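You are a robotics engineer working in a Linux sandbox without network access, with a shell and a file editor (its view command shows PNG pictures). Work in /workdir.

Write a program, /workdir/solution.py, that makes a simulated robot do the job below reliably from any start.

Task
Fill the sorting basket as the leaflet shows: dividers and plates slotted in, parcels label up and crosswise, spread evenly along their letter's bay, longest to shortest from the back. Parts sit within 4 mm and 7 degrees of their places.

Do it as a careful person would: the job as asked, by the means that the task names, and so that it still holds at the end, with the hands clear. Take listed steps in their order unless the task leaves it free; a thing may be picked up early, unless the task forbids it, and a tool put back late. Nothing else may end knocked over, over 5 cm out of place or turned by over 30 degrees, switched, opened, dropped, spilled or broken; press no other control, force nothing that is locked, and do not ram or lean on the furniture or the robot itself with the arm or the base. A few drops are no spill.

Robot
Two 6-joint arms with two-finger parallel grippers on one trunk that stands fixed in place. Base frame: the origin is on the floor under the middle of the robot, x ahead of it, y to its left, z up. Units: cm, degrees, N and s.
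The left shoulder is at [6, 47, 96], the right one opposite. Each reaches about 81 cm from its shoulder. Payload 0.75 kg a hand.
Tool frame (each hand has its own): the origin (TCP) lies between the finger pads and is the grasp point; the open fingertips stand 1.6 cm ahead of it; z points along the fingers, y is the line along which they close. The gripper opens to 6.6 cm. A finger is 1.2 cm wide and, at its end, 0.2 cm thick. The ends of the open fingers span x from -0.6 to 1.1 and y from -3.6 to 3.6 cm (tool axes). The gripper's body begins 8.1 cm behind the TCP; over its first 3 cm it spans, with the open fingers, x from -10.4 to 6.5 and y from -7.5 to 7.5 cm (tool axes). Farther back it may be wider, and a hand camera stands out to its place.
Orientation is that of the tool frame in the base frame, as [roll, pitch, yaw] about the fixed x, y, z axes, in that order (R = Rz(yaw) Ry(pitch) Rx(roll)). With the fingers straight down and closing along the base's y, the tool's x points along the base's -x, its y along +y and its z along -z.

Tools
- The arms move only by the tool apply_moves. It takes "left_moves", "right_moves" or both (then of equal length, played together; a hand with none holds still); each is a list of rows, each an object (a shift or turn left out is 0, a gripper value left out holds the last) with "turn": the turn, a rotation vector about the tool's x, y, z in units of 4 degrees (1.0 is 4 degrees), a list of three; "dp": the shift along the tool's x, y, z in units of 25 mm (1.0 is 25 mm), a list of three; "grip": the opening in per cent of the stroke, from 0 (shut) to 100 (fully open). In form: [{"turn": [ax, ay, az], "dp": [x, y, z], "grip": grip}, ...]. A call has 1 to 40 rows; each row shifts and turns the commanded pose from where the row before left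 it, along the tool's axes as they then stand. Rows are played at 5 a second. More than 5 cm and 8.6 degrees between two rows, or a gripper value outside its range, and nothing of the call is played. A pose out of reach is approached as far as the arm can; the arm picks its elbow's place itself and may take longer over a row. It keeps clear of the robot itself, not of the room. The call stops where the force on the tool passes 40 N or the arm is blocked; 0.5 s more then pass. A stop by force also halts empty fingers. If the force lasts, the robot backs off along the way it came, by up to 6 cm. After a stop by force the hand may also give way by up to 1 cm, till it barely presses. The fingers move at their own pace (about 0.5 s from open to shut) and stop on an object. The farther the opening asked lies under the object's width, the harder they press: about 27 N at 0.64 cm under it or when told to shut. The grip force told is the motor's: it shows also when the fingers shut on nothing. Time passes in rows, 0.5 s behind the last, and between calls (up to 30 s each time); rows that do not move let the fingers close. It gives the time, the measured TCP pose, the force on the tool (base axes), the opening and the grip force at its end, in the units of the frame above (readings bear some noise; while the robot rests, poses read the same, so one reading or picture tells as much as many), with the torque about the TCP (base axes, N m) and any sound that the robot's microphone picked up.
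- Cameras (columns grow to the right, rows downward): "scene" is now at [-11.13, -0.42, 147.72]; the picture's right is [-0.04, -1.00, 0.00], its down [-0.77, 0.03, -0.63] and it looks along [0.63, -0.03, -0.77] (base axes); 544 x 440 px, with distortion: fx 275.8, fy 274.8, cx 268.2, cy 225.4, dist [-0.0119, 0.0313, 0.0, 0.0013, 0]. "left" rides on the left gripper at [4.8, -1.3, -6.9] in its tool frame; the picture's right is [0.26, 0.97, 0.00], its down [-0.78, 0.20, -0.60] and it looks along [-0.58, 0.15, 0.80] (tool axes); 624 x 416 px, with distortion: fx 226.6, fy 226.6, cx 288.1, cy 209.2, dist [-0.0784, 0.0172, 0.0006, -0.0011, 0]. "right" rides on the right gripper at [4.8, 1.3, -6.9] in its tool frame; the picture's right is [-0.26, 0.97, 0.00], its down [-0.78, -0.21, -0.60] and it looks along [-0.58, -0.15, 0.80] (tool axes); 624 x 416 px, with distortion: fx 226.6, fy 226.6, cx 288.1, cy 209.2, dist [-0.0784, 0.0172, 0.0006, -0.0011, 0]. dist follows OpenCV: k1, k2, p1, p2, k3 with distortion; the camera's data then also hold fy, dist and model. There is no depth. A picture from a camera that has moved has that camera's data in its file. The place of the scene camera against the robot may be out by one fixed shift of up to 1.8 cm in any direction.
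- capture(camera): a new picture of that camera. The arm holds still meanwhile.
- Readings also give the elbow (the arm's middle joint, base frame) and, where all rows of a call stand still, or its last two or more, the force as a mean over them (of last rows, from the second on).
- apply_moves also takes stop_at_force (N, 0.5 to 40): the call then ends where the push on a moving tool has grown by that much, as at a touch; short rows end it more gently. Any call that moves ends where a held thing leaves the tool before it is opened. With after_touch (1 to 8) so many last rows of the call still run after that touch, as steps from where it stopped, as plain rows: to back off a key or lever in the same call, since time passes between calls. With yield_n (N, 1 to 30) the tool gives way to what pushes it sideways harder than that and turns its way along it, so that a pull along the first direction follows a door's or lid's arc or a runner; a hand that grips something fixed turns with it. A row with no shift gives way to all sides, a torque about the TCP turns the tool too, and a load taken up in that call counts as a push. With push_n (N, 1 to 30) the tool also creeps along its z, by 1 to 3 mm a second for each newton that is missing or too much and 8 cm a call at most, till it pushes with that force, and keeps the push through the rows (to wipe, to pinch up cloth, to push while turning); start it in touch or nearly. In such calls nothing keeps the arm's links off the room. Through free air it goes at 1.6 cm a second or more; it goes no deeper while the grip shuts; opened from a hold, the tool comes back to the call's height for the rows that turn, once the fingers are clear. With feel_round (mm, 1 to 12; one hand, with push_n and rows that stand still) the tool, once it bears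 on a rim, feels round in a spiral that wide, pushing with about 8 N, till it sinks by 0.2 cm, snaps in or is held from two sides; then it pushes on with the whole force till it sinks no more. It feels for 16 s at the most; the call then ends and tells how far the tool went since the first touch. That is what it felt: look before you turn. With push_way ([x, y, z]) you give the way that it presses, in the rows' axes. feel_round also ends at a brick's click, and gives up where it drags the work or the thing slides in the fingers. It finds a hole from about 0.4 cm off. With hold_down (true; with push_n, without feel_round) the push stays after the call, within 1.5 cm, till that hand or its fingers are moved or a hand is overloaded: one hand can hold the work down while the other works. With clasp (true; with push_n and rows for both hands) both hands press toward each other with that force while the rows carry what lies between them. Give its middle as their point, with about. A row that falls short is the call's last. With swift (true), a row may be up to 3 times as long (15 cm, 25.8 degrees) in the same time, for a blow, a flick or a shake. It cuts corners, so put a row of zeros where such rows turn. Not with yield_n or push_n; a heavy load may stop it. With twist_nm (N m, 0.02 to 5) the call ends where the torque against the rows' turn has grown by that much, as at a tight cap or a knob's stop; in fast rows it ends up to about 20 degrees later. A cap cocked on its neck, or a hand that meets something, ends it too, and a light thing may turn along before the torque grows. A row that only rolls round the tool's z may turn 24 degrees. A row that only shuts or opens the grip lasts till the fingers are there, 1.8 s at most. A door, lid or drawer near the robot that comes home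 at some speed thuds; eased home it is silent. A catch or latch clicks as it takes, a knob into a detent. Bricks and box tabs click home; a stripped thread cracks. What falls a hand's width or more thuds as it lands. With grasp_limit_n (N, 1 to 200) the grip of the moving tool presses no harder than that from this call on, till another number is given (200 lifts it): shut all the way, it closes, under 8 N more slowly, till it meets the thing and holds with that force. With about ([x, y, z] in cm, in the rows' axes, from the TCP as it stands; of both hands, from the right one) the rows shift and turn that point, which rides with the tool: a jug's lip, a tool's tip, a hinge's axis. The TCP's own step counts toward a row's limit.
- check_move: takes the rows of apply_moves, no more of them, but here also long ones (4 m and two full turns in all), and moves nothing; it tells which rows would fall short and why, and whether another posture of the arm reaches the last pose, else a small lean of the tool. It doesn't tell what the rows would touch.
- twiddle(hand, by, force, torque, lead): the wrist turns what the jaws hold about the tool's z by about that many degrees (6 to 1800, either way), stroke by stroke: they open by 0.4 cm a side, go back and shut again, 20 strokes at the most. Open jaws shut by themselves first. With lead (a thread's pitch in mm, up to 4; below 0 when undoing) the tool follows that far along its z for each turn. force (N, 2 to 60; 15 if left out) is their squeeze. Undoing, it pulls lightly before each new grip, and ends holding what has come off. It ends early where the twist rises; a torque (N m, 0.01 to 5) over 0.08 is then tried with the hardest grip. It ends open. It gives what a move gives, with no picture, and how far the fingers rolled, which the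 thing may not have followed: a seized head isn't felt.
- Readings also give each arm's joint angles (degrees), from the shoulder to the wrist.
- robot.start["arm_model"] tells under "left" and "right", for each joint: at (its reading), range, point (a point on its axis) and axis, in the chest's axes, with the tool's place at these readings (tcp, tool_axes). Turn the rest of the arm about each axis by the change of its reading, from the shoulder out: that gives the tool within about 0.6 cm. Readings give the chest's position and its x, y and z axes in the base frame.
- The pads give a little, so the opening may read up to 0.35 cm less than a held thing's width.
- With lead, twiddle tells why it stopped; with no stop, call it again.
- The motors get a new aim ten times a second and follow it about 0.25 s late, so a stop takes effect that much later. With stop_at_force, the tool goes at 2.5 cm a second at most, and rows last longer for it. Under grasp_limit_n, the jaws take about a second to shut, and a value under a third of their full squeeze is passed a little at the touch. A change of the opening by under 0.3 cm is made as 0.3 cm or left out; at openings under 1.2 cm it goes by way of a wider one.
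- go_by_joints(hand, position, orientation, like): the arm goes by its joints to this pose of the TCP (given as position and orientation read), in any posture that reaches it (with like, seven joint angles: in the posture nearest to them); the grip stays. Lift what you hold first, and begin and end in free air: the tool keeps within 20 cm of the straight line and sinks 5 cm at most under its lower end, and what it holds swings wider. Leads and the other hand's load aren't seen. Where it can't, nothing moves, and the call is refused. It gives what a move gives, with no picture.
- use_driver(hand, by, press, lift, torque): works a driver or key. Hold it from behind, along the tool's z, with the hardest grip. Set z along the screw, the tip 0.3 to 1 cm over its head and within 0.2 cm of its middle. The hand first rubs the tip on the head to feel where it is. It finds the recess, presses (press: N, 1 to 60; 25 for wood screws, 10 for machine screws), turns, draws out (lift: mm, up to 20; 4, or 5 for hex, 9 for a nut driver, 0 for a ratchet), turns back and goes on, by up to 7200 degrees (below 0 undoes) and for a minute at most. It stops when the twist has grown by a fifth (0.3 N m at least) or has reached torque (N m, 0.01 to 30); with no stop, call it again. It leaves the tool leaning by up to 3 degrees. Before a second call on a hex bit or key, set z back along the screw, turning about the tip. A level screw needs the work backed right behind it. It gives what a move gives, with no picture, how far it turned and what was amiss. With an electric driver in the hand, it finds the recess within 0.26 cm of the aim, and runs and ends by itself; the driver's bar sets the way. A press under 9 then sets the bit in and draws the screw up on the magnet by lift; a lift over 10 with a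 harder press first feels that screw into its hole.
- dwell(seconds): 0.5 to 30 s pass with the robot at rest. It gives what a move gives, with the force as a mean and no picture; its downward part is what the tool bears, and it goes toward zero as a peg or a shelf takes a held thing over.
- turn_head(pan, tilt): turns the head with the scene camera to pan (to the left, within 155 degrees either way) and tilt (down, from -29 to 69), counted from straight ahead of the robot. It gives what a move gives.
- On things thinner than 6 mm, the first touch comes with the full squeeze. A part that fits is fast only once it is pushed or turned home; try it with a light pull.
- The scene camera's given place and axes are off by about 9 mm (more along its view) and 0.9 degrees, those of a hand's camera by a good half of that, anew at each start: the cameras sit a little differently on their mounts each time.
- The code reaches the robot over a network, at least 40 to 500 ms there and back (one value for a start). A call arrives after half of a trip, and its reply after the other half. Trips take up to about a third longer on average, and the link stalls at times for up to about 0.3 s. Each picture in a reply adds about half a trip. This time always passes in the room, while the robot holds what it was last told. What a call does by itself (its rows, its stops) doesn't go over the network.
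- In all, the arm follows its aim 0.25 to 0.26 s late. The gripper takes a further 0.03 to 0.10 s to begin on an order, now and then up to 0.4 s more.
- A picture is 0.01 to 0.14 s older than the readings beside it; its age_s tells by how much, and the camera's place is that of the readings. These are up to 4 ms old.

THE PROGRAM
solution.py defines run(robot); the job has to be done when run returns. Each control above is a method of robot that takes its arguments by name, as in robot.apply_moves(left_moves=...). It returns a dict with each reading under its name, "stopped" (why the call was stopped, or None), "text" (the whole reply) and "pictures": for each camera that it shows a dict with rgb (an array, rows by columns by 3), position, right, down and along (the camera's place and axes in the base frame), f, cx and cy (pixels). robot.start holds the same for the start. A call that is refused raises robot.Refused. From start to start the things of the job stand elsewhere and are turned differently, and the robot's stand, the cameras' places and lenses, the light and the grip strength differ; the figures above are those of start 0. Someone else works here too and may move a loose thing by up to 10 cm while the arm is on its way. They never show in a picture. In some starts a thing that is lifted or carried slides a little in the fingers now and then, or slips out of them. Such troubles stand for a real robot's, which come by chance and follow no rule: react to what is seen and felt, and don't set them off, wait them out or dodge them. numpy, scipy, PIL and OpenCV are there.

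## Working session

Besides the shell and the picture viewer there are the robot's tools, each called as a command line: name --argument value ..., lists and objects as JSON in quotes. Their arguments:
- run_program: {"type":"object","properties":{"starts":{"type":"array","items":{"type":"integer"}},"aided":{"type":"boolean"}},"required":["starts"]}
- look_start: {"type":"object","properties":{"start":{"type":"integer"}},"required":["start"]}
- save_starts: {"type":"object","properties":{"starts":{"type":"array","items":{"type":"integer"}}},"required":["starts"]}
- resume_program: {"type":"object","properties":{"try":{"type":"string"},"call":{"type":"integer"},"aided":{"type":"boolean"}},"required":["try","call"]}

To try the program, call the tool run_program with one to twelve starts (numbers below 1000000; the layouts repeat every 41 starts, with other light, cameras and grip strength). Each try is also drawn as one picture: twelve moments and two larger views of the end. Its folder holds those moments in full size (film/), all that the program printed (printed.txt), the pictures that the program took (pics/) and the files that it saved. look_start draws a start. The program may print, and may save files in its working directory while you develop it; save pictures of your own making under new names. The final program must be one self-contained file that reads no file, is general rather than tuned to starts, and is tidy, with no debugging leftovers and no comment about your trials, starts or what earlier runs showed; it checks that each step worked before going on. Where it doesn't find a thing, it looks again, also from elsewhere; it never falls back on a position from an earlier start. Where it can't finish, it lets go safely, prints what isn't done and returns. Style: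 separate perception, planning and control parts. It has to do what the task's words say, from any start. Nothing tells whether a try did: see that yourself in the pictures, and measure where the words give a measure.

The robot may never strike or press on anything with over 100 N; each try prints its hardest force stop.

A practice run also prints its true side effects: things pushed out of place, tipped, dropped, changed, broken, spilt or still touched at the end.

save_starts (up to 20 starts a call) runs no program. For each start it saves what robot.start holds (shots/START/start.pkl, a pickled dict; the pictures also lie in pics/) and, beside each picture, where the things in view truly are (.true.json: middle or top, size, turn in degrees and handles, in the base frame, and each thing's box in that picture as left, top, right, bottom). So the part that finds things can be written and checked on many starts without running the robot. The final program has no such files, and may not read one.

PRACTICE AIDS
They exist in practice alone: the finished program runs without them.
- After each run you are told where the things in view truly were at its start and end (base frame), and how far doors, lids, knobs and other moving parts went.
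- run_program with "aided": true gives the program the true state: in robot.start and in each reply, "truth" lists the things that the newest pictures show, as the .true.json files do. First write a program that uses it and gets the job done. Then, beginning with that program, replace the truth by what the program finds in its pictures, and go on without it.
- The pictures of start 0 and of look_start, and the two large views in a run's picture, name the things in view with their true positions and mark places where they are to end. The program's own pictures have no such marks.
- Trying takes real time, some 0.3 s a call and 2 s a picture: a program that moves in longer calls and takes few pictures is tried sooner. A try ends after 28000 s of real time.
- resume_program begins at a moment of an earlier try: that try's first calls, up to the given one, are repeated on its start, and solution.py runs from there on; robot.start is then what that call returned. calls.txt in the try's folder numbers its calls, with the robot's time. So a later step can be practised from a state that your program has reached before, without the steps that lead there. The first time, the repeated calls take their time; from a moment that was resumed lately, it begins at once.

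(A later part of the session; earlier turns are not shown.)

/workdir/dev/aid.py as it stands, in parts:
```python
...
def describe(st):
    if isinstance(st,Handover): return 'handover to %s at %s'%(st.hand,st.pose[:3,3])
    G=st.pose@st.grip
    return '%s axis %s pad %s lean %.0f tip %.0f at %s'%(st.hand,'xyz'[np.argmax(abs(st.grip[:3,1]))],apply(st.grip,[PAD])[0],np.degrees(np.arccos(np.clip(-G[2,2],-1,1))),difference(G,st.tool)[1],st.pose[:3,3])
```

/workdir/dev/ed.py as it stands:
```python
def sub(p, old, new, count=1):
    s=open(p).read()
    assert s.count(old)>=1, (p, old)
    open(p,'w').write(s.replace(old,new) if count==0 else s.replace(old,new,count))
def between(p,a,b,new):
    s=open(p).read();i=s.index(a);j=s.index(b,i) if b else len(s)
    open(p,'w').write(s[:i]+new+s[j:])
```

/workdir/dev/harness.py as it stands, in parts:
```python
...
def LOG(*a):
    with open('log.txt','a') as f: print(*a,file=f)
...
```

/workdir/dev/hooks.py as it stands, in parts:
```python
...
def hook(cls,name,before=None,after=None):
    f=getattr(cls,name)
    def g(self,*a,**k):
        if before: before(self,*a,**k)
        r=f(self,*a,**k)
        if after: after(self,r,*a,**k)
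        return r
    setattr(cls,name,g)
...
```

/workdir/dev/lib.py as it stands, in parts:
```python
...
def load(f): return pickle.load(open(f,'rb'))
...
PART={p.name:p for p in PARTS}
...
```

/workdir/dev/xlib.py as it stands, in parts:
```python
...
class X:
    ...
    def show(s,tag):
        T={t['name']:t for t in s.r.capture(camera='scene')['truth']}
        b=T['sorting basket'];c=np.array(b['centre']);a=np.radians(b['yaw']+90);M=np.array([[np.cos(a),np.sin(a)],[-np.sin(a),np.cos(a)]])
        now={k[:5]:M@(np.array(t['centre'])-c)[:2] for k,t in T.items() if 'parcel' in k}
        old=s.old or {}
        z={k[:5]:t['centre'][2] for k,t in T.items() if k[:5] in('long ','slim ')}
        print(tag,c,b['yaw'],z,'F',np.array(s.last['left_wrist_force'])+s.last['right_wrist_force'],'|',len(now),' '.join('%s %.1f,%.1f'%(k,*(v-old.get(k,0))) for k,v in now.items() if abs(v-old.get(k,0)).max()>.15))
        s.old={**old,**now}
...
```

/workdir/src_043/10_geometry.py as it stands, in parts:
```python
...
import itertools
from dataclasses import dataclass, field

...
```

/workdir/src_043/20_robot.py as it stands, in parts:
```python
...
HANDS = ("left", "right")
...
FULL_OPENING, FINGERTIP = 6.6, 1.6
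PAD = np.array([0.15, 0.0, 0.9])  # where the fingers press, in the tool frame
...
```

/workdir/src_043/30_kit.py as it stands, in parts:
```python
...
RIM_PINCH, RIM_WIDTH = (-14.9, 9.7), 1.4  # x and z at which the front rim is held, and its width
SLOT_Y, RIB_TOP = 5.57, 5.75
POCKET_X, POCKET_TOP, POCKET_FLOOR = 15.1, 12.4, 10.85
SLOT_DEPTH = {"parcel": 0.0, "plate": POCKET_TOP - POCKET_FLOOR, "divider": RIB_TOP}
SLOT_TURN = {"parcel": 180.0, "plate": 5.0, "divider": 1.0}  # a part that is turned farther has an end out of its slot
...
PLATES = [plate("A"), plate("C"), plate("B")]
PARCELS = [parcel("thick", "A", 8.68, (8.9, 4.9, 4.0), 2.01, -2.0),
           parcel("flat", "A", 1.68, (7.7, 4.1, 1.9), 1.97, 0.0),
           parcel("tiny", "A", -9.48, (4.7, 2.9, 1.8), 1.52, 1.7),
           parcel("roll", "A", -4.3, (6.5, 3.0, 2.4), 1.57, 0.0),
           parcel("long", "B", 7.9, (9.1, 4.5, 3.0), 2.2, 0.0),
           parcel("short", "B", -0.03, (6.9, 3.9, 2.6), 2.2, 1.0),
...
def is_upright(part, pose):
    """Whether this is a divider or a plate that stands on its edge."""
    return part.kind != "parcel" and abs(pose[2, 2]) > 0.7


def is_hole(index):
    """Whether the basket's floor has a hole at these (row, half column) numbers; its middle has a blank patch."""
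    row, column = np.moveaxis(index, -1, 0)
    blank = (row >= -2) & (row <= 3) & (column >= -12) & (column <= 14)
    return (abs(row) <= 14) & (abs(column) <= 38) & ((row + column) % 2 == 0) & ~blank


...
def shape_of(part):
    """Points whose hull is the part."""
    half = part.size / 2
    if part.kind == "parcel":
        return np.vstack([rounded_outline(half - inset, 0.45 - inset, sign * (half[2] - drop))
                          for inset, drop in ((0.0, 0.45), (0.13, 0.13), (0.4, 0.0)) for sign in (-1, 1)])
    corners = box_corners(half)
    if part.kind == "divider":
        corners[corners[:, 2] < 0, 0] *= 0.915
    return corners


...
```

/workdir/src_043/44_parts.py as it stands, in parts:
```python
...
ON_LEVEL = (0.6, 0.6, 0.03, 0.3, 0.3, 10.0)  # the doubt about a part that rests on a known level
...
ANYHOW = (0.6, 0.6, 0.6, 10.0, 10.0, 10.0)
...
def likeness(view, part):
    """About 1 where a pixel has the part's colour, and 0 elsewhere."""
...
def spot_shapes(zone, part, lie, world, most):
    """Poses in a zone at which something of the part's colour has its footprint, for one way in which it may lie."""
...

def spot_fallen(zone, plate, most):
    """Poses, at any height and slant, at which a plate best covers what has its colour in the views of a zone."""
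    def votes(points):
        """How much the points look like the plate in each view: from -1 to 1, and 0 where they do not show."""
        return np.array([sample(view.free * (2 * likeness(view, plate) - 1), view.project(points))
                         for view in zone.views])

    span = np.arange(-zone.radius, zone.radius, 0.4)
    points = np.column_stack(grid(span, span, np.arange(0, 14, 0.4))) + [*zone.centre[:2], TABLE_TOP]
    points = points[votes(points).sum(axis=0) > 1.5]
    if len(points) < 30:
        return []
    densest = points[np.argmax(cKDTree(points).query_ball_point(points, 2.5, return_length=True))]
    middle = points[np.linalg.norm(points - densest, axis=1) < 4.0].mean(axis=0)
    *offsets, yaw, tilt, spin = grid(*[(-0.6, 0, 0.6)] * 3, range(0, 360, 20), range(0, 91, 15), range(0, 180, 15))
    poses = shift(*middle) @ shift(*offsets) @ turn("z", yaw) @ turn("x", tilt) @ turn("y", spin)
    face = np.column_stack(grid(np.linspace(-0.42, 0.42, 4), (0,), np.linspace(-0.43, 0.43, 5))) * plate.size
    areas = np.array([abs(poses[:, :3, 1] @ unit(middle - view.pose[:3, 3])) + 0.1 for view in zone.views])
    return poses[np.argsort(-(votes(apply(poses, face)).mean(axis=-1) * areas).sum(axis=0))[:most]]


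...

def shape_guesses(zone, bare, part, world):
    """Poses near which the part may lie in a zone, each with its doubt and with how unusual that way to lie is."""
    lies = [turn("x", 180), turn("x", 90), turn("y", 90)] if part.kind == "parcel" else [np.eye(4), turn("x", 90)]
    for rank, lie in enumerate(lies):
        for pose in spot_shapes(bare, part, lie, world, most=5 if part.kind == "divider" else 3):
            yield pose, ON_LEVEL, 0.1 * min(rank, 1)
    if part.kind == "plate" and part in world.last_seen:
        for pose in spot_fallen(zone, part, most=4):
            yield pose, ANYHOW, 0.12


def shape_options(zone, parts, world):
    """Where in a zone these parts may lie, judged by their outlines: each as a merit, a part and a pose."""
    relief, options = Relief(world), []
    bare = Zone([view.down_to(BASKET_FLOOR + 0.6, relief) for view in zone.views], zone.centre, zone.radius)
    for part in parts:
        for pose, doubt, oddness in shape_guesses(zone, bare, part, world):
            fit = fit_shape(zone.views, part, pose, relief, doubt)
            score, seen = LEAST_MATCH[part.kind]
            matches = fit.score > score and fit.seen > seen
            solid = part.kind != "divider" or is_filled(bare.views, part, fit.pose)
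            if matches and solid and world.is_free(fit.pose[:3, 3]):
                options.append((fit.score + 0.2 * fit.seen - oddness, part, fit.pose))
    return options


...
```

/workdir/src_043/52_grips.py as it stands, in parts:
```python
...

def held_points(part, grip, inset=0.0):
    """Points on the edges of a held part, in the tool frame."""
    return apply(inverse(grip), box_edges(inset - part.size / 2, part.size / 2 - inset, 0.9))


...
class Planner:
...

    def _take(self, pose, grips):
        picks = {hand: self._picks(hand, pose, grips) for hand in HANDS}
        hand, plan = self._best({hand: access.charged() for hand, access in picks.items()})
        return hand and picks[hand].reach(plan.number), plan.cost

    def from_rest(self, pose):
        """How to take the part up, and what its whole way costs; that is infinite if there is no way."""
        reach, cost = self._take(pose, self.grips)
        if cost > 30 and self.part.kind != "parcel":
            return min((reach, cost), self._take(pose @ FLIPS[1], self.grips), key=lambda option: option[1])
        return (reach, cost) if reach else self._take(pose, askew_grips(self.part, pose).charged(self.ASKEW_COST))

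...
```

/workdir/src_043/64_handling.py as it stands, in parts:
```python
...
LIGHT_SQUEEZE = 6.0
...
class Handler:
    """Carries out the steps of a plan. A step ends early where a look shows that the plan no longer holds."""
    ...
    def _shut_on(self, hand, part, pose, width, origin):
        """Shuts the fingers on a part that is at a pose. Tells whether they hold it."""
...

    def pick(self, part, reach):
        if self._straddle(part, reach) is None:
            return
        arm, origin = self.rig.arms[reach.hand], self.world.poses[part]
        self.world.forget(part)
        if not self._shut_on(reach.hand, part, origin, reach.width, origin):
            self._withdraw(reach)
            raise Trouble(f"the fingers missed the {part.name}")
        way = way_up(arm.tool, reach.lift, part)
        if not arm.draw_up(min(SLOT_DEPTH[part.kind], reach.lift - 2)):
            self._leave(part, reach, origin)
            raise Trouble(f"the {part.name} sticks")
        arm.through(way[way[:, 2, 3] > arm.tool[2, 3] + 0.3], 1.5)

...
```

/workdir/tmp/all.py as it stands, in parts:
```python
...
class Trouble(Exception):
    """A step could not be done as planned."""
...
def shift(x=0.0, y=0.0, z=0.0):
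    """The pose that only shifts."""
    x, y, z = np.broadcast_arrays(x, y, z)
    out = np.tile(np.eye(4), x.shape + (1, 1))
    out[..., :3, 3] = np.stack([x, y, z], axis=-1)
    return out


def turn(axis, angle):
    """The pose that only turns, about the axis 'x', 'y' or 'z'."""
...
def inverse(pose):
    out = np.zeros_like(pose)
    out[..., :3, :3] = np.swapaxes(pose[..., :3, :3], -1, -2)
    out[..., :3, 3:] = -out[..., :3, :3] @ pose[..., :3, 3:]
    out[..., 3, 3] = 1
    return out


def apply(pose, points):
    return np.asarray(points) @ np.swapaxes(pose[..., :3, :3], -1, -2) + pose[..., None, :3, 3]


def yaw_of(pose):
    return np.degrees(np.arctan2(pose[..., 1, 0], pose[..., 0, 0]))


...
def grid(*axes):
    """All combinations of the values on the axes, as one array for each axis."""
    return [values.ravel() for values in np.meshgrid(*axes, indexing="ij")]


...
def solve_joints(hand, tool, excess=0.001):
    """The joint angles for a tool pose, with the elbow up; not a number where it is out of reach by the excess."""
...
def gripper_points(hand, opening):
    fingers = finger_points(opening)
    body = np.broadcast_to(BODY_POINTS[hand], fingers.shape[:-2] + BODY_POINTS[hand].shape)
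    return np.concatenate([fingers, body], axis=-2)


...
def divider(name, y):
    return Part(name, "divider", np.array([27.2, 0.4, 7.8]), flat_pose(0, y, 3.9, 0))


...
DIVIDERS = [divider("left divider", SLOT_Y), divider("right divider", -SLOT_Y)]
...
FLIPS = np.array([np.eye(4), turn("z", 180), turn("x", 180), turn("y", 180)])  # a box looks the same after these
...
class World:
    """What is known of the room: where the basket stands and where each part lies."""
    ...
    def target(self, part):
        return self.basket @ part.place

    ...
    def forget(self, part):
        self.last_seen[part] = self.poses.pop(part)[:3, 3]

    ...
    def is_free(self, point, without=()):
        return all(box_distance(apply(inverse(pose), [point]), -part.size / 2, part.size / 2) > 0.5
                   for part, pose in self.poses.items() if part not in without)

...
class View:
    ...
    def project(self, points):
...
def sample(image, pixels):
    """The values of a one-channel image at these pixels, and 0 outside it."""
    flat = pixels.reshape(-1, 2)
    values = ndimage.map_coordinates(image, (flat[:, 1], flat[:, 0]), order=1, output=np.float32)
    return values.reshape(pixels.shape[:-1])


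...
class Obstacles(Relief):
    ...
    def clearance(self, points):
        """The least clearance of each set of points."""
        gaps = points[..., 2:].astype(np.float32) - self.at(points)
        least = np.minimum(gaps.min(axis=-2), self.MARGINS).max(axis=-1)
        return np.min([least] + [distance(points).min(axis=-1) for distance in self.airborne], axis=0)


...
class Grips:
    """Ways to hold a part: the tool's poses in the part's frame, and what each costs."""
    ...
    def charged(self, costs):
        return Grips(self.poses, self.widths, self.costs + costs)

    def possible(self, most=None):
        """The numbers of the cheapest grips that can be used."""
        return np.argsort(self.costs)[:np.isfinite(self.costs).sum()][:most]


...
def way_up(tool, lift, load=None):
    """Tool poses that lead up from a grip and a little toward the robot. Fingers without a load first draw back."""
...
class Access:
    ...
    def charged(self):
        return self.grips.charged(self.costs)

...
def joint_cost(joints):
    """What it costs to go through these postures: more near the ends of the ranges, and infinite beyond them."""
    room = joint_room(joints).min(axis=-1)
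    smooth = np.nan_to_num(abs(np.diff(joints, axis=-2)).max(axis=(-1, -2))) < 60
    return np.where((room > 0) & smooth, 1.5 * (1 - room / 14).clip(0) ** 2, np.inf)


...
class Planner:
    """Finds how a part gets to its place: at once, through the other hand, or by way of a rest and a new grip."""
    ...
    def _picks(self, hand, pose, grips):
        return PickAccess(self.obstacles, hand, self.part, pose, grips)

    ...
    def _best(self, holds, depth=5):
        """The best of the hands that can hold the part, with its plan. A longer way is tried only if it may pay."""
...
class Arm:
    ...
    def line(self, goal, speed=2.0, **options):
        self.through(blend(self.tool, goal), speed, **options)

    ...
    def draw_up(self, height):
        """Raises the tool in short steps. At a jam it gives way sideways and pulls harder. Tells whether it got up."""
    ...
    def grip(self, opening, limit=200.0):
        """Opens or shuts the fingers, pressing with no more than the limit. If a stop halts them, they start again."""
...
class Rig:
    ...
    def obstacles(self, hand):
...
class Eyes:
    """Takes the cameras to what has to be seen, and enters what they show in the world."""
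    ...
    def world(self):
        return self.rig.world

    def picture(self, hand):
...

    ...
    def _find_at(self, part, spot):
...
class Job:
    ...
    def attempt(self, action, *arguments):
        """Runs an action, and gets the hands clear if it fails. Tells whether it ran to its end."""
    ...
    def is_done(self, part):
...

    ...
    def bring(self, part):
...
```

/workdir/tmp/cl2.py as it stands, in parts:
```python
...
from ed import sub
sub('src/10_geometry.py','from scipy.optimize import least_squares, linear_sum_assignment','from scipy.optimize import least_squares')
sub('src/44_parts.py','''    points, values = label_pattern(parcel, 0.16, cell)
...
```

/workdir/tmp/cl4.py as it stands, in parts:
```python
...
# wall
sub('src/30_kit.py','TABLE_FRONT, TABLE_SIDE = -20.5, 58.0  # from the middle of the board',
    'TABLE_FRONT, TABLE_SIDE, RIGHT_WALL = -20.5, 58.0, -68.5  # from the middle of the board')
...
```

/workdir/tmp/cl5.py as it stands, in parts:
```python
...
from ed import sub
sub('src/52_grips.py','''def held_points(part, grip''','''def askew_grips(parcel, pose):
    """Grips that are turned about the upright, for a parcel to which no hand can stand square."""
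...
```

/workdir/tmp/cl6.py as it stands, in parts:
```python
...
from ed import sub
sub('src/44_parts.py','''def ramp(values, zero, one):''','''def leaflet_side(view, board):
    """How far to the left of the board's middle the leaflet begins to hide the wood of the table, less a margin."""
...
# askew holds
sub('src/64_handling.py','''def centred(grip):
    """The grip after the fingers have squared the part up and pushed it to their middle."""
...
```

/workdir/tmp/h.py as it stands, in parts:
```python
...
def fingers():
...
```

```bash
cd /workdir && cat > tmp/fd5.py <<'EOF'
from lib import *
import dataclasses
@functools.cache
def scooping_grips(divider):
    flip, x, pitch, roll, inside, slant = grid((0, 2), range(-8, 9, 2), (0, 15, -15, 30, -30), (0, 180), (2.7, 2.0), (0,20,-20,35,-35,48,-48,60,-60,68,-68))
    middle = FLIPS[flip] @ shift(x, 0, (divider.size[2] - inside) / 2)
    def tools(angle):
        back = FINGERTIP - inside / 2 * np.cos(np.radians(angle))
        return middle @ turn("x", angle) @ turn("y", 180 + pitch) @ turn("z", roll) @ shift(-PAD[0], 0, -back)
    costs = 0.03 * x ** 2 + 0.05 * abs(pitch) + 3 * (2.7 - inside) + 0.05 * abs(slant)
    thickness = np.full(len(x), divider.size[1])
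    widths = inside * abs(np.sin(np.radians(slant))) + thickness * np.cos(np.radians(slant))
    return Grips(tools(slant), widths, costs), Grips(tools(0 * slant), thickness, costs), np.column_stack([flip,x,pitch,roll,inside,slant])
for d,home,basket,poses,stands,name,q in load('tmp/fallen.pkl'):
    w=World(home);w.basket=basket;w.poses={PART[n]:p for n,p in poses.items()};w.stands=stands;part=PART[name];w.poses[part]=q
    if d=='024_start3': q=shift(z=-.17)@q
    t0=time.time();P=Planner(w,part,w.target(part));g,sq,par=scooping_grips(part)
    picks={h:P._picks(h,q,g) for h in HANDS}
    print(d,'board y %.1f'%(inverse(w.board)@q)[1,3],{h:len(a.charged().possible()) for h,a in picks.items()},'%.1f s'%(time.time()-t0))
    for h,a in picks.items():
        for k in a.charged().possible(4): print('   ',h,par[k],'%.1f'%a.charged().costs[k],'open %.1f'%a.openings[k])
    hand,plan=P._best({h:sq.charged(a.costs) for h,a in picks.items()})
    print('  =>',hand,plan.cost,par[plan.number],hand and describe(plan.step),'%.1f s'%(time.time()-t0))
EOF
PYTHONPATH=dev:$PYTHONPATH python3 tmp/fd5.py; sed -n 100,148p src/20_robot.py; sed -n 1,40p src/50_routes.py
```

```text
043_start9 board y -31.7 {'left': 0, 'right': 310} 0.3 s
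    right [  0.    0.    0.  180.    2.7  35. ] 1.9 open 3.9
    right [ 0.   0.   0.   0.   2.7 35. ] 1.9 open 3.9
    right [  0.    2.    0.  180.    2.7  35. ] 2.1 open 3.9
    right [ 0.   2.   0.   0.   2.7 35. ] 2.1 open 3.9
  => right 14.95167795732133 [ 0.   0.  30.   0.   2.7 68. ] handover to left at [ 40.35   0.   101.  ] 0.9 s
041_start1 board y -32.6 {'left': 0, 'right': 199} 0.2 s
    right [  0.    0.    0.  180.    2.7  68. ] 3.6 open 4.7
    right [ 0.   0.   0.   0.   2.7 68. ] 3.6 open 4.7
    right [ 0.   0.   0.   0.   2.7 60. ] 3.7 open 4.5
    right [  0.    0.    0.  180.    2.7  60. ] 3.7 open 4.5
  => right 4.619935691083162 [  0.    0.    0.  180.    2.7  68. ] right axis y pad [0.  0.  1.9] lean 0 tip 0 at [40.3  -1.39 80.1 ] 0.3 s
041_start1 board y -32.6 {'left': 0, 'right': 230} 0.3 s
    right [  0.    0.    0.  180.    2.7  60. ] 3.3 open 4.5
    right [ 0.   0.   0.   0.   2.7 60. ] 3.3 open 4.5
    right [ 0.   0.   0.   0.   2.7 68. ] 3.5 open 4.7
    right [  0.    0.    0.  180.    2.7  68. ] 3.7 open 4.7
  => right 3.7185009133141356 [ 0.  -2.   0.   0.   2.7 68. ] right axis y pad [-2.   0.   1.9] lean 0 tip 0 at [40.3  -1.39 80.1 ] 0.4 s
041_start2 board y -39.4 {'left': 0, 'right': 84} 0.3 s
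    right [  0.    0.    0.    0.    2.7 -68. ] 6.3 open 4.7
    right [  0.    0.    0.  180.    2.7 -68. ] 6.4 open 4.7
    right [  0.   -2.    0.    0.    2.7 -68. ] 6.4 open 4.7
    right [  0.    2.    0.    0.    2.7 -68. ] 6.4 open 4.7
  => right 13.017851102760226 [  0.   -2.    0.    0.    2.7 -68. ] right axis y pad [-2.   0.   1.9] lean 0 tip 0 at [40.12 -1.54 80.1 ] 0.8 s
024_start3 board y -37.0 {'left': 0, 'right': 0} 0.1 s
  => None inf [ 0.  -8.   0.   0.   2.7  0. ] None 0.1 s
024_start3 board y -37.0 {'left': 0, 'right': 0} 0.1 s
  => None inf [ 0.  -8.   0.   0.   2.7  0. ] None 0.1 s
            axis = frames[joint][..., :3, 1] if joint in (1, 2, 4) else sign * frames[joint][..., :3, 2]
            moments[..., joint] += mass * (np.cross(centre - frames[joint][..., :3, 3], [0, 0, -1]) * axis).sum(-1)
    return moments


def body_boxes(hand):
    """Boxes round the gripper's rail, camera, camera stalk, motor, rear housing and wrist, in the tool frame."""
    near, far = sorted((-0.3 * SIDE[hand], -2.7 * SIDE[hand]))
    return np.array([[(-2.1, -7.7, -9.8), (2.1, 7.7, -7.4)], [(4.2, near, -9.3), (6.4, far, -7.2)],
                     [(1.0, near, -11.0), (5.5, far, -8.6)], [(-6.0, -2.3, -13.7), (1.5, 2.3, -9.0)],
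                     [(-11.5, -2.3, -13.7), (-6.0, 2.3, -9.7)], [(-2.8, -2.8, -23.0), (2.8, 2.8, -13.7)]])


def finger_section(z):
    return [np.interp(z, FINGER[:, 0], FINGER[:, k]) for k in (1, 2, 3)]


def finger_points(opening):
    """Points on the edges of both fingers, for one opening or for many."""
    z = np.r_[np.arange(-7.4, 0, 0.8), np.arange(0, FINGERTIP + 0.1, 0.4)]
    low, high, outside = finger_section(z)
    edges = ((low, 0 * z), (high, 0 * z), (low, outside), (high, outside), ((low + high) / 2, outside))
    points = np.vstack([np.column_stack([x, y, z]) for x, y in edges])
    points = points + np.multiply.outer(opening, [[0, 0.5, 0]])
    return np.concatenate([points, points * [1, -1, 1]], axis=-2)


BODY_POINTS = {hand: np.vstack([box_edges(low, high, 0.8 if high[2] > -13 else 2.0) for low, high in body_boxes(hand)])
               for hand in HANDS}


def gripper_points(hand, opening):
    fingers = finger_points(opening)
    body = np.broadcast_to(BODY_POINTS[hand], fingers.shape[:-2] + BODY_POINTS[hand].shape)
    return np.concatenate([fingers, body], axis=-2)


def gripper_distance(hand, points, narrowest, widest):
    """The distance of points in the tool frame from a gripper whose fingers move between two openings."""
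    x, y, z = np.moveaxis(points, -1, 0)
    low, high, outside = finger_section(z)
    beyond = np.stack([np.maximum(low - x, x - high), np.maximum(narrowest / 2 - abs(y), abs(y) - widest / 2 - outside),
                       np.maximum(FINGER[0, 0] - z, z - FINGERTIP)])
    distance = 0.93 * np.linalg.norm(np.maximum(beyond, 0), axis=0)
    for box in body_boxes(hand):
        distance = np.minimum(distance, box_distance(points, *box))
    return distance


# ======================================================================================================================
# Planning: obstacles, routes and viewpoints
# ======================================================================================================================

class Obstacles(Relief):
    """Tells how far points are from touching anything. It knows the greatest height within each of its margins."""

    MARGINS = np.array([0.0, 0.25, 0.5, 0.75, 1.0, 1.5, 2.25, 3.0], np.float32)
    GROUND_GRACE = 0.4  # the hand may come this much nearer to the ground than to other things

    def __init__(self, world, without=None):
        super().__init__(world, without, world.stands, self.GROUND_GRACE)
        self.heights = np.stack([self._widened(margin) for margin in self.MARGINS], axis=-1)
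        self.airborne = []  # functions that give the distance of points from something in the air

    def _widened(self, margin):
        steps = np.arange(-margin, margin + 0.01, self.CELL)
        return cv2.dilate(self.heights, (np.hypot(*np.meshgrid(steps, steps)) < margin + 0.05).astype(np.uint8))

    def clearance(self, points):
        """The least clearance of each set of points."""
        gaps = points[..., 2:].astype(np.float32) - self.at(points)
        least = np.minimum(gaps.min(axis=-2), self.MARGINS).max(axis=-1)
        return np.min([least] + [distance(points).min(axis=-1) for distance in self.airborne], axis=0)


def plan_route(obstacles, hand, start, goal, points, margin=2.9):
    """Joint angles that take these points of the tool frame from the start to the goal, over all obstacles."""
    ends = obstacles.clearance(apply(tool_pose(hand, np.array([start, goal])), points))
    best, best_lack = None, np.inf
    raisings = [np.array([0, -by, bend * by, 0, -(bend - 1) * by, 0]) for by in (5, 10, 17, 26) for bend in (0, 0.6)]
    choices = itertools.product([np.zeros(6)] + raisings, repeat=2)
    for first, last in sorted(choices, key=lambda pair: -pair[0][1] - pair[1][1]):
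        corners = np.array([start, *np.clip([start + first, goal + last], JOINT_LOW - 4, JOINT_HIGH + 4), goal])
        along = np.r_[0, np.cumsum(np.linalg.norm(np.diff(corners, axis=0) * JOINT_LEVER, axis=1) + 1e-6)]
        stations = np.linspace(0, along[-1], int(along[-1] / 1.2) + 2)
        path = np.column_stack([np.interp(stations, along, column) for column in corners.T])
        wanted = np.minimum(ends[0] + 0.25 * (stations - 2).clip(0), ends[1] + 0.25 * (stations[::-1] - 2).clip(0))
        clearance = obstacles.clearance(apply(tool_pose(hand, path), points))
        lack = (np.minimum(wanted, margin) - clearance).max() + 10 * (clearance.min() < min(0.2, *ends))
```

```bash
cd /workdir && cat >> tmp/fd5.py <<'EOF'
a=picks['right'];tools=q@g.poses
us=(abs(tools[:,2,1])<.6)&(tools[:,2,2]<-.25);print(us.sum(),q,a.lift)
for k in np.nonzero(us&(par[:,1]==0)&(par[:,2]==0)&(par[:,3]==0))[0]:
    pts=apply(tools[k],gripper_points('right',g.widths[k]+.9))
    print(par[k],'low %.2f'%pts[:,2].min(),P.obstacles.clearance(pts),joint_cost(solve_joints('right',way_up(tools[k],a.lift))),joint_cost(solve_joints('right',way_up(tools[k],a.lift,part))),tools[k][:3,3])
print([(p.name,z[:3,3]) for p,z in w.poses.items() if p.kind!='parcel'],[s[0][:3,3] for s in w.stands])
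EOF
PYTHONPATH=dev:$PYTHONPATH python3 tmp/fd5.py | tail -22
```

```text
    right [  0.    0.    0.    0.    2.7 -68. ] 6.3 open 4.7
    right [  0.    0.    0.  180.    2.7 -68. ] 6.4 open 4.7
    right [  0.   -2.    0.    0.    2.7 -68. ] 6.4 open 4.7
    right [  0.    2.    0.    0.    2.7 -68. ] 6.4 open 4.7
  => right 13.017851102760226 [  0.   -2.    0.    0.    2.7 -68. ] right axis y pad [-2.   0.   1.9] lean 0 tip 0 at [40.12 -1.54 80.1 ] 0.7 s
024_start3 board y -37.0 {'left': 0, 'right': 0} 0.1 s
  => None inf [ 0.  -8.   0.   0.   2.7  0. ] None 0.1 s
024_start3 board y -37.0 {'left': 0, 'right': 0} 0.1 s
  => None inf [ 0.  -8.   0.   0.   2.7  0. ] None 0.1 s
720 [[ -1.     0.    -0.09  53.64]
 [ -0.09  -0.04   1.   -36.75]
 [ -0.     1.     0.04  77.65]
 [  0.     0.     0.     1.  ]] 6.005930312294552
[  0.    0.    0.    0.    2.7 -60. ] low 76.27 0.0 0.0 0.0 [ 53.22 -33.79  78.56]
[  0.    0.    0.    0.    2.7 -68. ] low 76.61 0.06956482 0.0 0.0 [ 53.23 -33.85  78.77]
[  0.   0.   0.   0.   2. -60.] low 76.58 0.089279175 0.0 0.0 [ 53.18 -33.36  78.73]
[  0.   0.   0.   0.   2. -68.] low 76.86 0.09584808 0.0 0.0 [ 53.19 -33.46  78.91]
[ 2.   0.   0.   0.   2.7 60. ] low 75.98 -1.8156509 0.0 0.0 [ 53.76 -39.79  78.33]
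[ 2.   0.   0.   0.   2.7 68. ] low 76.30 -1.4992218 0.1507781881762505 0.286631266464784 [ 53.76 -39.75  78.55]
[ 2.  0.  0.  0.  2. 60.] low 76.28 -1.5193253 0.0 0.0 [ 53.8  -40.23  78.47]
[ 2.  0.  0.  0.  2. 68.] low 76.54 -1.2599487 0.13132850186730938 0.25888621487685864 [ 53.79 -40.15  78.66]
[('plate C', array([ 64.5 , -27.34,  78.55])), ('plate A', array([ 60.  , -27.31,  78.55])), ('plate B', array([ 69.1 , -27.38,  78.55])), ('left divider', array([43.88,  4.13, 80.1 ])), ('right divider', array([ 53.64, -36.75,  77.82]))] [array([ 64.5 , -27.34,  76.5 ]), array([ 60.  , -27.31,  76.5 ]), array([ 69.1 , -27.38,  76.5 ]), array([ 55.01, -35.56,  76.8 ]), array([ 54.72, -40.91,  76.8 ])]
```

```bash
cd /workdir && cat dev/ed.py && cat > tmp/p1.py <<'EOF'
import sys;sys.path.insert(0,'dev')
from ed import *
p='src/44_parts.py'
sub(p,'''def spot_fallen(zone, plate, most):
    """Poses, at any height and slant, at which a plate best covers what has its colour in the views of a zone."""
    def votes(points):
        """How much the points look like the plate in each view: from -1 to 1, and 0 where they do not show."""
        return np.array([sample(view.free * (2 * likeness(view, plate) - 1), view.project(points))
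                         for view in zone.views])

    span = np.arange(-zone.radius, zone.radius, 0.4)
''','''def voters(zone, part):
    """A function that tells how much points look like the part in each view: from -1 to 1, and 0 if they are hidden."""
    maps = [view.free * (2 * likeness(view, part) - 1) for view in zone.views]
    return lambda points: np.array([sample(each, view.project(points)) for each, view in zip(maps, zone.views)])


def spot_fallen_divider(zone, divider, poses):
    """Varies poses in ever smaller steps until one's outline best parts the divider's colour from all else."""
    votes, random = voters(zone, divider), np.random.default_rng(0)
    x, z = np.hstack([grid(np.linspace(-0.9, 0.9, 13), (-1, 1)), grid((-1, 1), np.linspace(-0.7, 0.7, 4))])
    outline = np.column_stack([x * np.interp(z, (-1, 1), (DIVIDER_FOOT, 1)), 0 * x, z]) * divider.size / 2
    outward = np.trunc(np.column_stack([x, 0 * x, z]))
    for reach in (2.0, 1.6, 1.2, 0.9, 0.7, 0.5, 0.4):
        *offsets, tilt, slope, yaw = reach * random.normal(size=(6, len(poses), 6000 // len(poses)))
        poses = poses[:, None] @ shift(*offsets) @ turn("x", 14 * tilt) @ turn("y", 3 * slope) @ turn("z", 3 * yaw)
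        poses = poses.reshape(-1, 4, 4)
        contrast = votes(apply(poses, outline - reach * outward)) - votes(apply(poses, outline + reach * outward))
        poses = poses[np.argsort(-contrast.sum(axis=(0, 2)))[:60]]
    return poses[0]


def spot_fallen_plate(zone, plate, most):
    """Poses, at any height and slant, at which a plate best covers what has its colour in the views of a zone."""
    votes, span = voters(zone, plate), np.arange(-zone.radius, zone.radius, 0.4)
''')
between(p,'def shape_guesses','def shape_options','''def shape_guesses(zone, bare, part, world):
    """Poses near which the part may lie in a zone, each with its doubt and with how unusual that way to lie is."""
    lies = [turn("x", 180), turn("x", 90), turn("y", 90)] if part.kind == "parcel" else [np.eye(4), turn("x", 90)]
    spots = [(pose, ON_LEVEL, 0.1 * min(rank, 1)) for rank, lie in enumerate(lies)
             for pose in spot_shapes(bare, part, lie, world, most=5 if part.kind == "divider" else 3)]
    yield from (spot for spot in spots if part.kind != "divider" or is_upright(part, spot[0]))
    if part.kind == "plate" and part in world.last_seen:
        for pose in spot_fallen_plate(zone, part, most=4):
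            yield pose, ANYHOW, 0.12
    if part.kind == "divider" and part in world.last_seen and spots:
        for flip in FLIPS[::2]:
            pose = spot_fallen_divider(bare, part, np.array([spot[0] for spot in spots]) @ flip)
            yield pose, ANYHOW, 0.15 - 0.05 * pose[2, 2]


''')
sub(p,'''            if matches and solid and world.is_free(fit.pose[:3, 3]):
''','''            beneath = PLATES + PARCELS if part.kind == "divider" and doubt == ANYHOW else ()
            if matches and solid and world.is_free(fit.pose[:3, 3], without=beneath):
''')
p='src/30_kit.py'
sub(p,"corners[corners[:, 2] < 0, 0] *= 0.915","corners[corners[:, 2] < 0, 0] *= DIVIDER_FOOT")
sub(p,"SLOT_Y, RIB_TOP = 5.57, 5.75\n","SLOT_Y, RIB_TOP = 5.57, 5.75\nDIVIDER_FOOT = 0.915  # the length of a divider's lower edge, as a share of its upper one\n")
sub(p,'''def is_hole(index):''','''def has_toppled(part, pose):
    """Whether this is a divider that leans or lies."""
    return part.kind == "divider" and pose[2, 2] < 0.99


def is_hole(index):''')
p='src/52_grips.py'
sub(p,'''def held_points(''','''def scooping_grips(divider):
    """Grips on a long edge of a toppled divider with fingers that slant to its face, and the same once it is clamped."""
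    flip, x, pitch, roll, inside, slant = grid((0, 2), range(-8, 9, 2), range(-30, 31, 15), (0, 180), (2.7, 2.0),
                                               (0, 20, -20, 35, -35, 48, -48, 60, -60, 68, -68))
    middle = FLIPS[flip] @ shift(x, 0, (divider.size[2] - inside) / 2)
    costs = 0.05 * x ** 2 + 0.08 * abs(pitch) + 3 * (2.7 - inside) + 0.05 * abs(slant)

    def grips(angle):
        sine, cosine = abs(np.sin(np.radians(angle))), np.cos(np.radians(angle))
        poses = middle @ turn("x", angle) @ turn("y", 180 + pitch) @ turn("z", roll)
        return Grips(poses @ shift(-PAD[0], 0, inside / 2 * cosine - FINGERTIP),
                     inside * sine + divider.size[1] * cosine, costs)

    return grips(slant), grips(0 * slant)


def held_points(''')
between(p,'    def _take(self, pose, grips):','        reach, cost = self._take(pose, self.grips)','''    def _take(self, pose, grips, once_shut=None):
        picks, holds = {hand: self._picks(hand, pose, grips) for hand in HANDS}, once_shut or grips
        hand, plan = self._best({hand: holds.charged(access.costs) for hand, access in picks.items()})
        number = plan.number
        return hand and replace(picks[hand].reach(number), grip=holds.poses[number], width=holds.widths[number]), plan.cost

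    def from_rest(self, pose):
        """How to take the part up, and what its whole way costs; that is infinite if there is no way."""
        if has_toppled(self.part, pose):
            return self._take(pose, *scooping_grips(self.part))
''')
sub('src/10_geometry.py','from dataclasses import dataclass, field','from dataclasses import dataclass, field, replace')
p='src/64_handling.py'
sub(p,'''        self.world.forget(part)
        if not self._shut_on(reach.hand, part, origin, reach.width, origin):
''','''        self.world.forget(part)
        pose = self._scoop(reach) if has_toppled(part, origin) else origin
        if not self._shut_on(reach.hand, part, pose, reach.width, origin):
''')
sub(p,'''    def pick(self, part, reach):
''','''    def _scoop(self, reach):
        """Pinches a toppled divider and raises its edge, so that it swings into line with the fingers. Gives its pose."""
        arm = self.rig.arms[reach.hand]
        arm.grip(0, LIGHT_SQUEEZE)
        arm.draw_up(4.0)
        return arm.tool @ inverse(reach.grip)

    def pick(self, part, reach):
''')
EOF
python3 tmp/p1.py; grep -n -E '.{121,}' src/*.py
```

```text
def sub(p, old, new, count=1):
    s=open(p).read()
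    assert s.count(old)>=1, (p, old)
    open(p,'w').write(s.replace(old,new) if count==0 else s.replace(old,new,count))
def between(p,a,b,new):
    s=open(p).read();i=s.index(a);j=s.index(b,i) if b else len(s)
    open(p,'w').write(s[:i]+new+s[j:])
src/52_grips.py:71:    """Grips on a long edge of a toppled divider with fingers that slant to its face, and the same once it is clamped."""
src/52_grips.py:408:        return hand and replace(picks[hand].reach(number), grip=holds.poses[number], width=holds.widths[number]), plan.cost
src/64_handling.py:71:        """Pinches a toppled divider and raises its edge, so that it swings into line with the fingers. Gives its pose."""
```

```bash
cd /workdir && cat > tmp/p2.py <<'EOF'
import sys;sys.path.insert(0,'dev')
from ed import *
p='src/52_grips.py'
sub(p,'"""Grips on a long edge of a toppled divider with fingers that slant to its face, and the same once it is clamped."""','"""Grips on a long edge of a toppled divider with fingers that slant to its face, and the same once they shut."""')
sub(p,'''        number = plan.number
        return hand and replace(picks[hand].reach(number), grip=holds.poses[number], width=holds.widths[number]), plan.cost
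''','''        held = holds[plan.number]
        return hand and replace(picks[hand].reach(plan.number), grip=held.poses, width=held.widths), plan.cost
''')
sub('src/64_handling.py','"""Pinches a toppled divider and raises its edge, so that it swings into line with the fingers. Gives its pose."""','"""Pinches a toppled divider and raises its edge until it hangs in line with the fingers. Gives its pose."""')
EOF
python3 tmp/p2.py; grep -n -E '.{121,}' src/*.py
cat > dev/e20.py <<'EOF'

def arm_drops(J,S,offsets):
    rig=J.rig;pick=Handler.pick
    def dropping(self,part,reach):
        pick(self,part,reach)
        arm=rig.arms[reach.hand]
        if offsets.get(part) and rig.held[reach.hand]:
            dx,dy,dz=offsets[part].pop(0)
            arm.line(shift(dx,dy,dz)@arm.tool,2.5)
            arm.grip(arm.opening+.4);LOG('  DROPPED',part.name,'%.1f %.1f'%(dx,dy))
            arm.line(shift(z=1)@arm.tool,1.5)
            raise Trouble('dropped on purpose')
    Handler.pick=dropping
def seed_of(S): return int(abs(S.start['left_position'][0])*1000+abs(S.start['right_position'][1])*77)
def divs(S): return [(t['centre'],t['yaw'],t['tilt'],t['foot_top_z']) for t in S.last.get('truth',[]) if 'divider' in t['name']]
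def experiment(J,S):
    LIMIT[0]=1800;rng=np.random.default_rng(seed_of(S)+2)
    any(J.attempt(J.prepare) for _ in range(3));w=J.world
    J.attempt(J.bring_basket_near,DIVIDERS)
    def search(s,part,near):
        S.tag='search '+part.name;r=s._find_at(part,near) or s._find_at(part,near+[0,-5,0])
        q=w.poses.get(part);LOG('  FOUND',r and (q[:3,3],'yaw %.0f tilt %.0f'%(yaw_of(q),np.degrees(np.arccos(q[2,2])))),divs(S),'G',S.G[:2,3]);return r
    Eyes.search=search
    def scooped(s,r,reach):
        S.tag='scooped';J.eyes.picture(reach.hand);a=J.rig.arms[reach.hand]
        LOG('  SCOOPED',a.opening,r[:3,3],'tilt %.0f'%np.degrees(np.arccos(r[2,2])),divs(S),'call',S.calls)
    hook(Handler,'_scoop',lambda s,r:LOG('  scoop call',S.calls),scooped)
    hook(Eyes,'check_grip',None,lambda s,r,*a,**k:LOG('     ',divs(S)))
    arm_drops(J,S,{p:[(rng.uniform(-2,1),rng.uniform(.5,4),rng.uniform(0,1.5))] for p in DIVIDERS})
    for _ in range(2):
        for p in DIVIDERS:
            if not J.is_done(p): J.bring(p);print(p.name,J.is_done(p))
    J.attempt(J.rig.park,*HANDS)
EOF
dev/mk.sh e20
```

```text
(no output)
```

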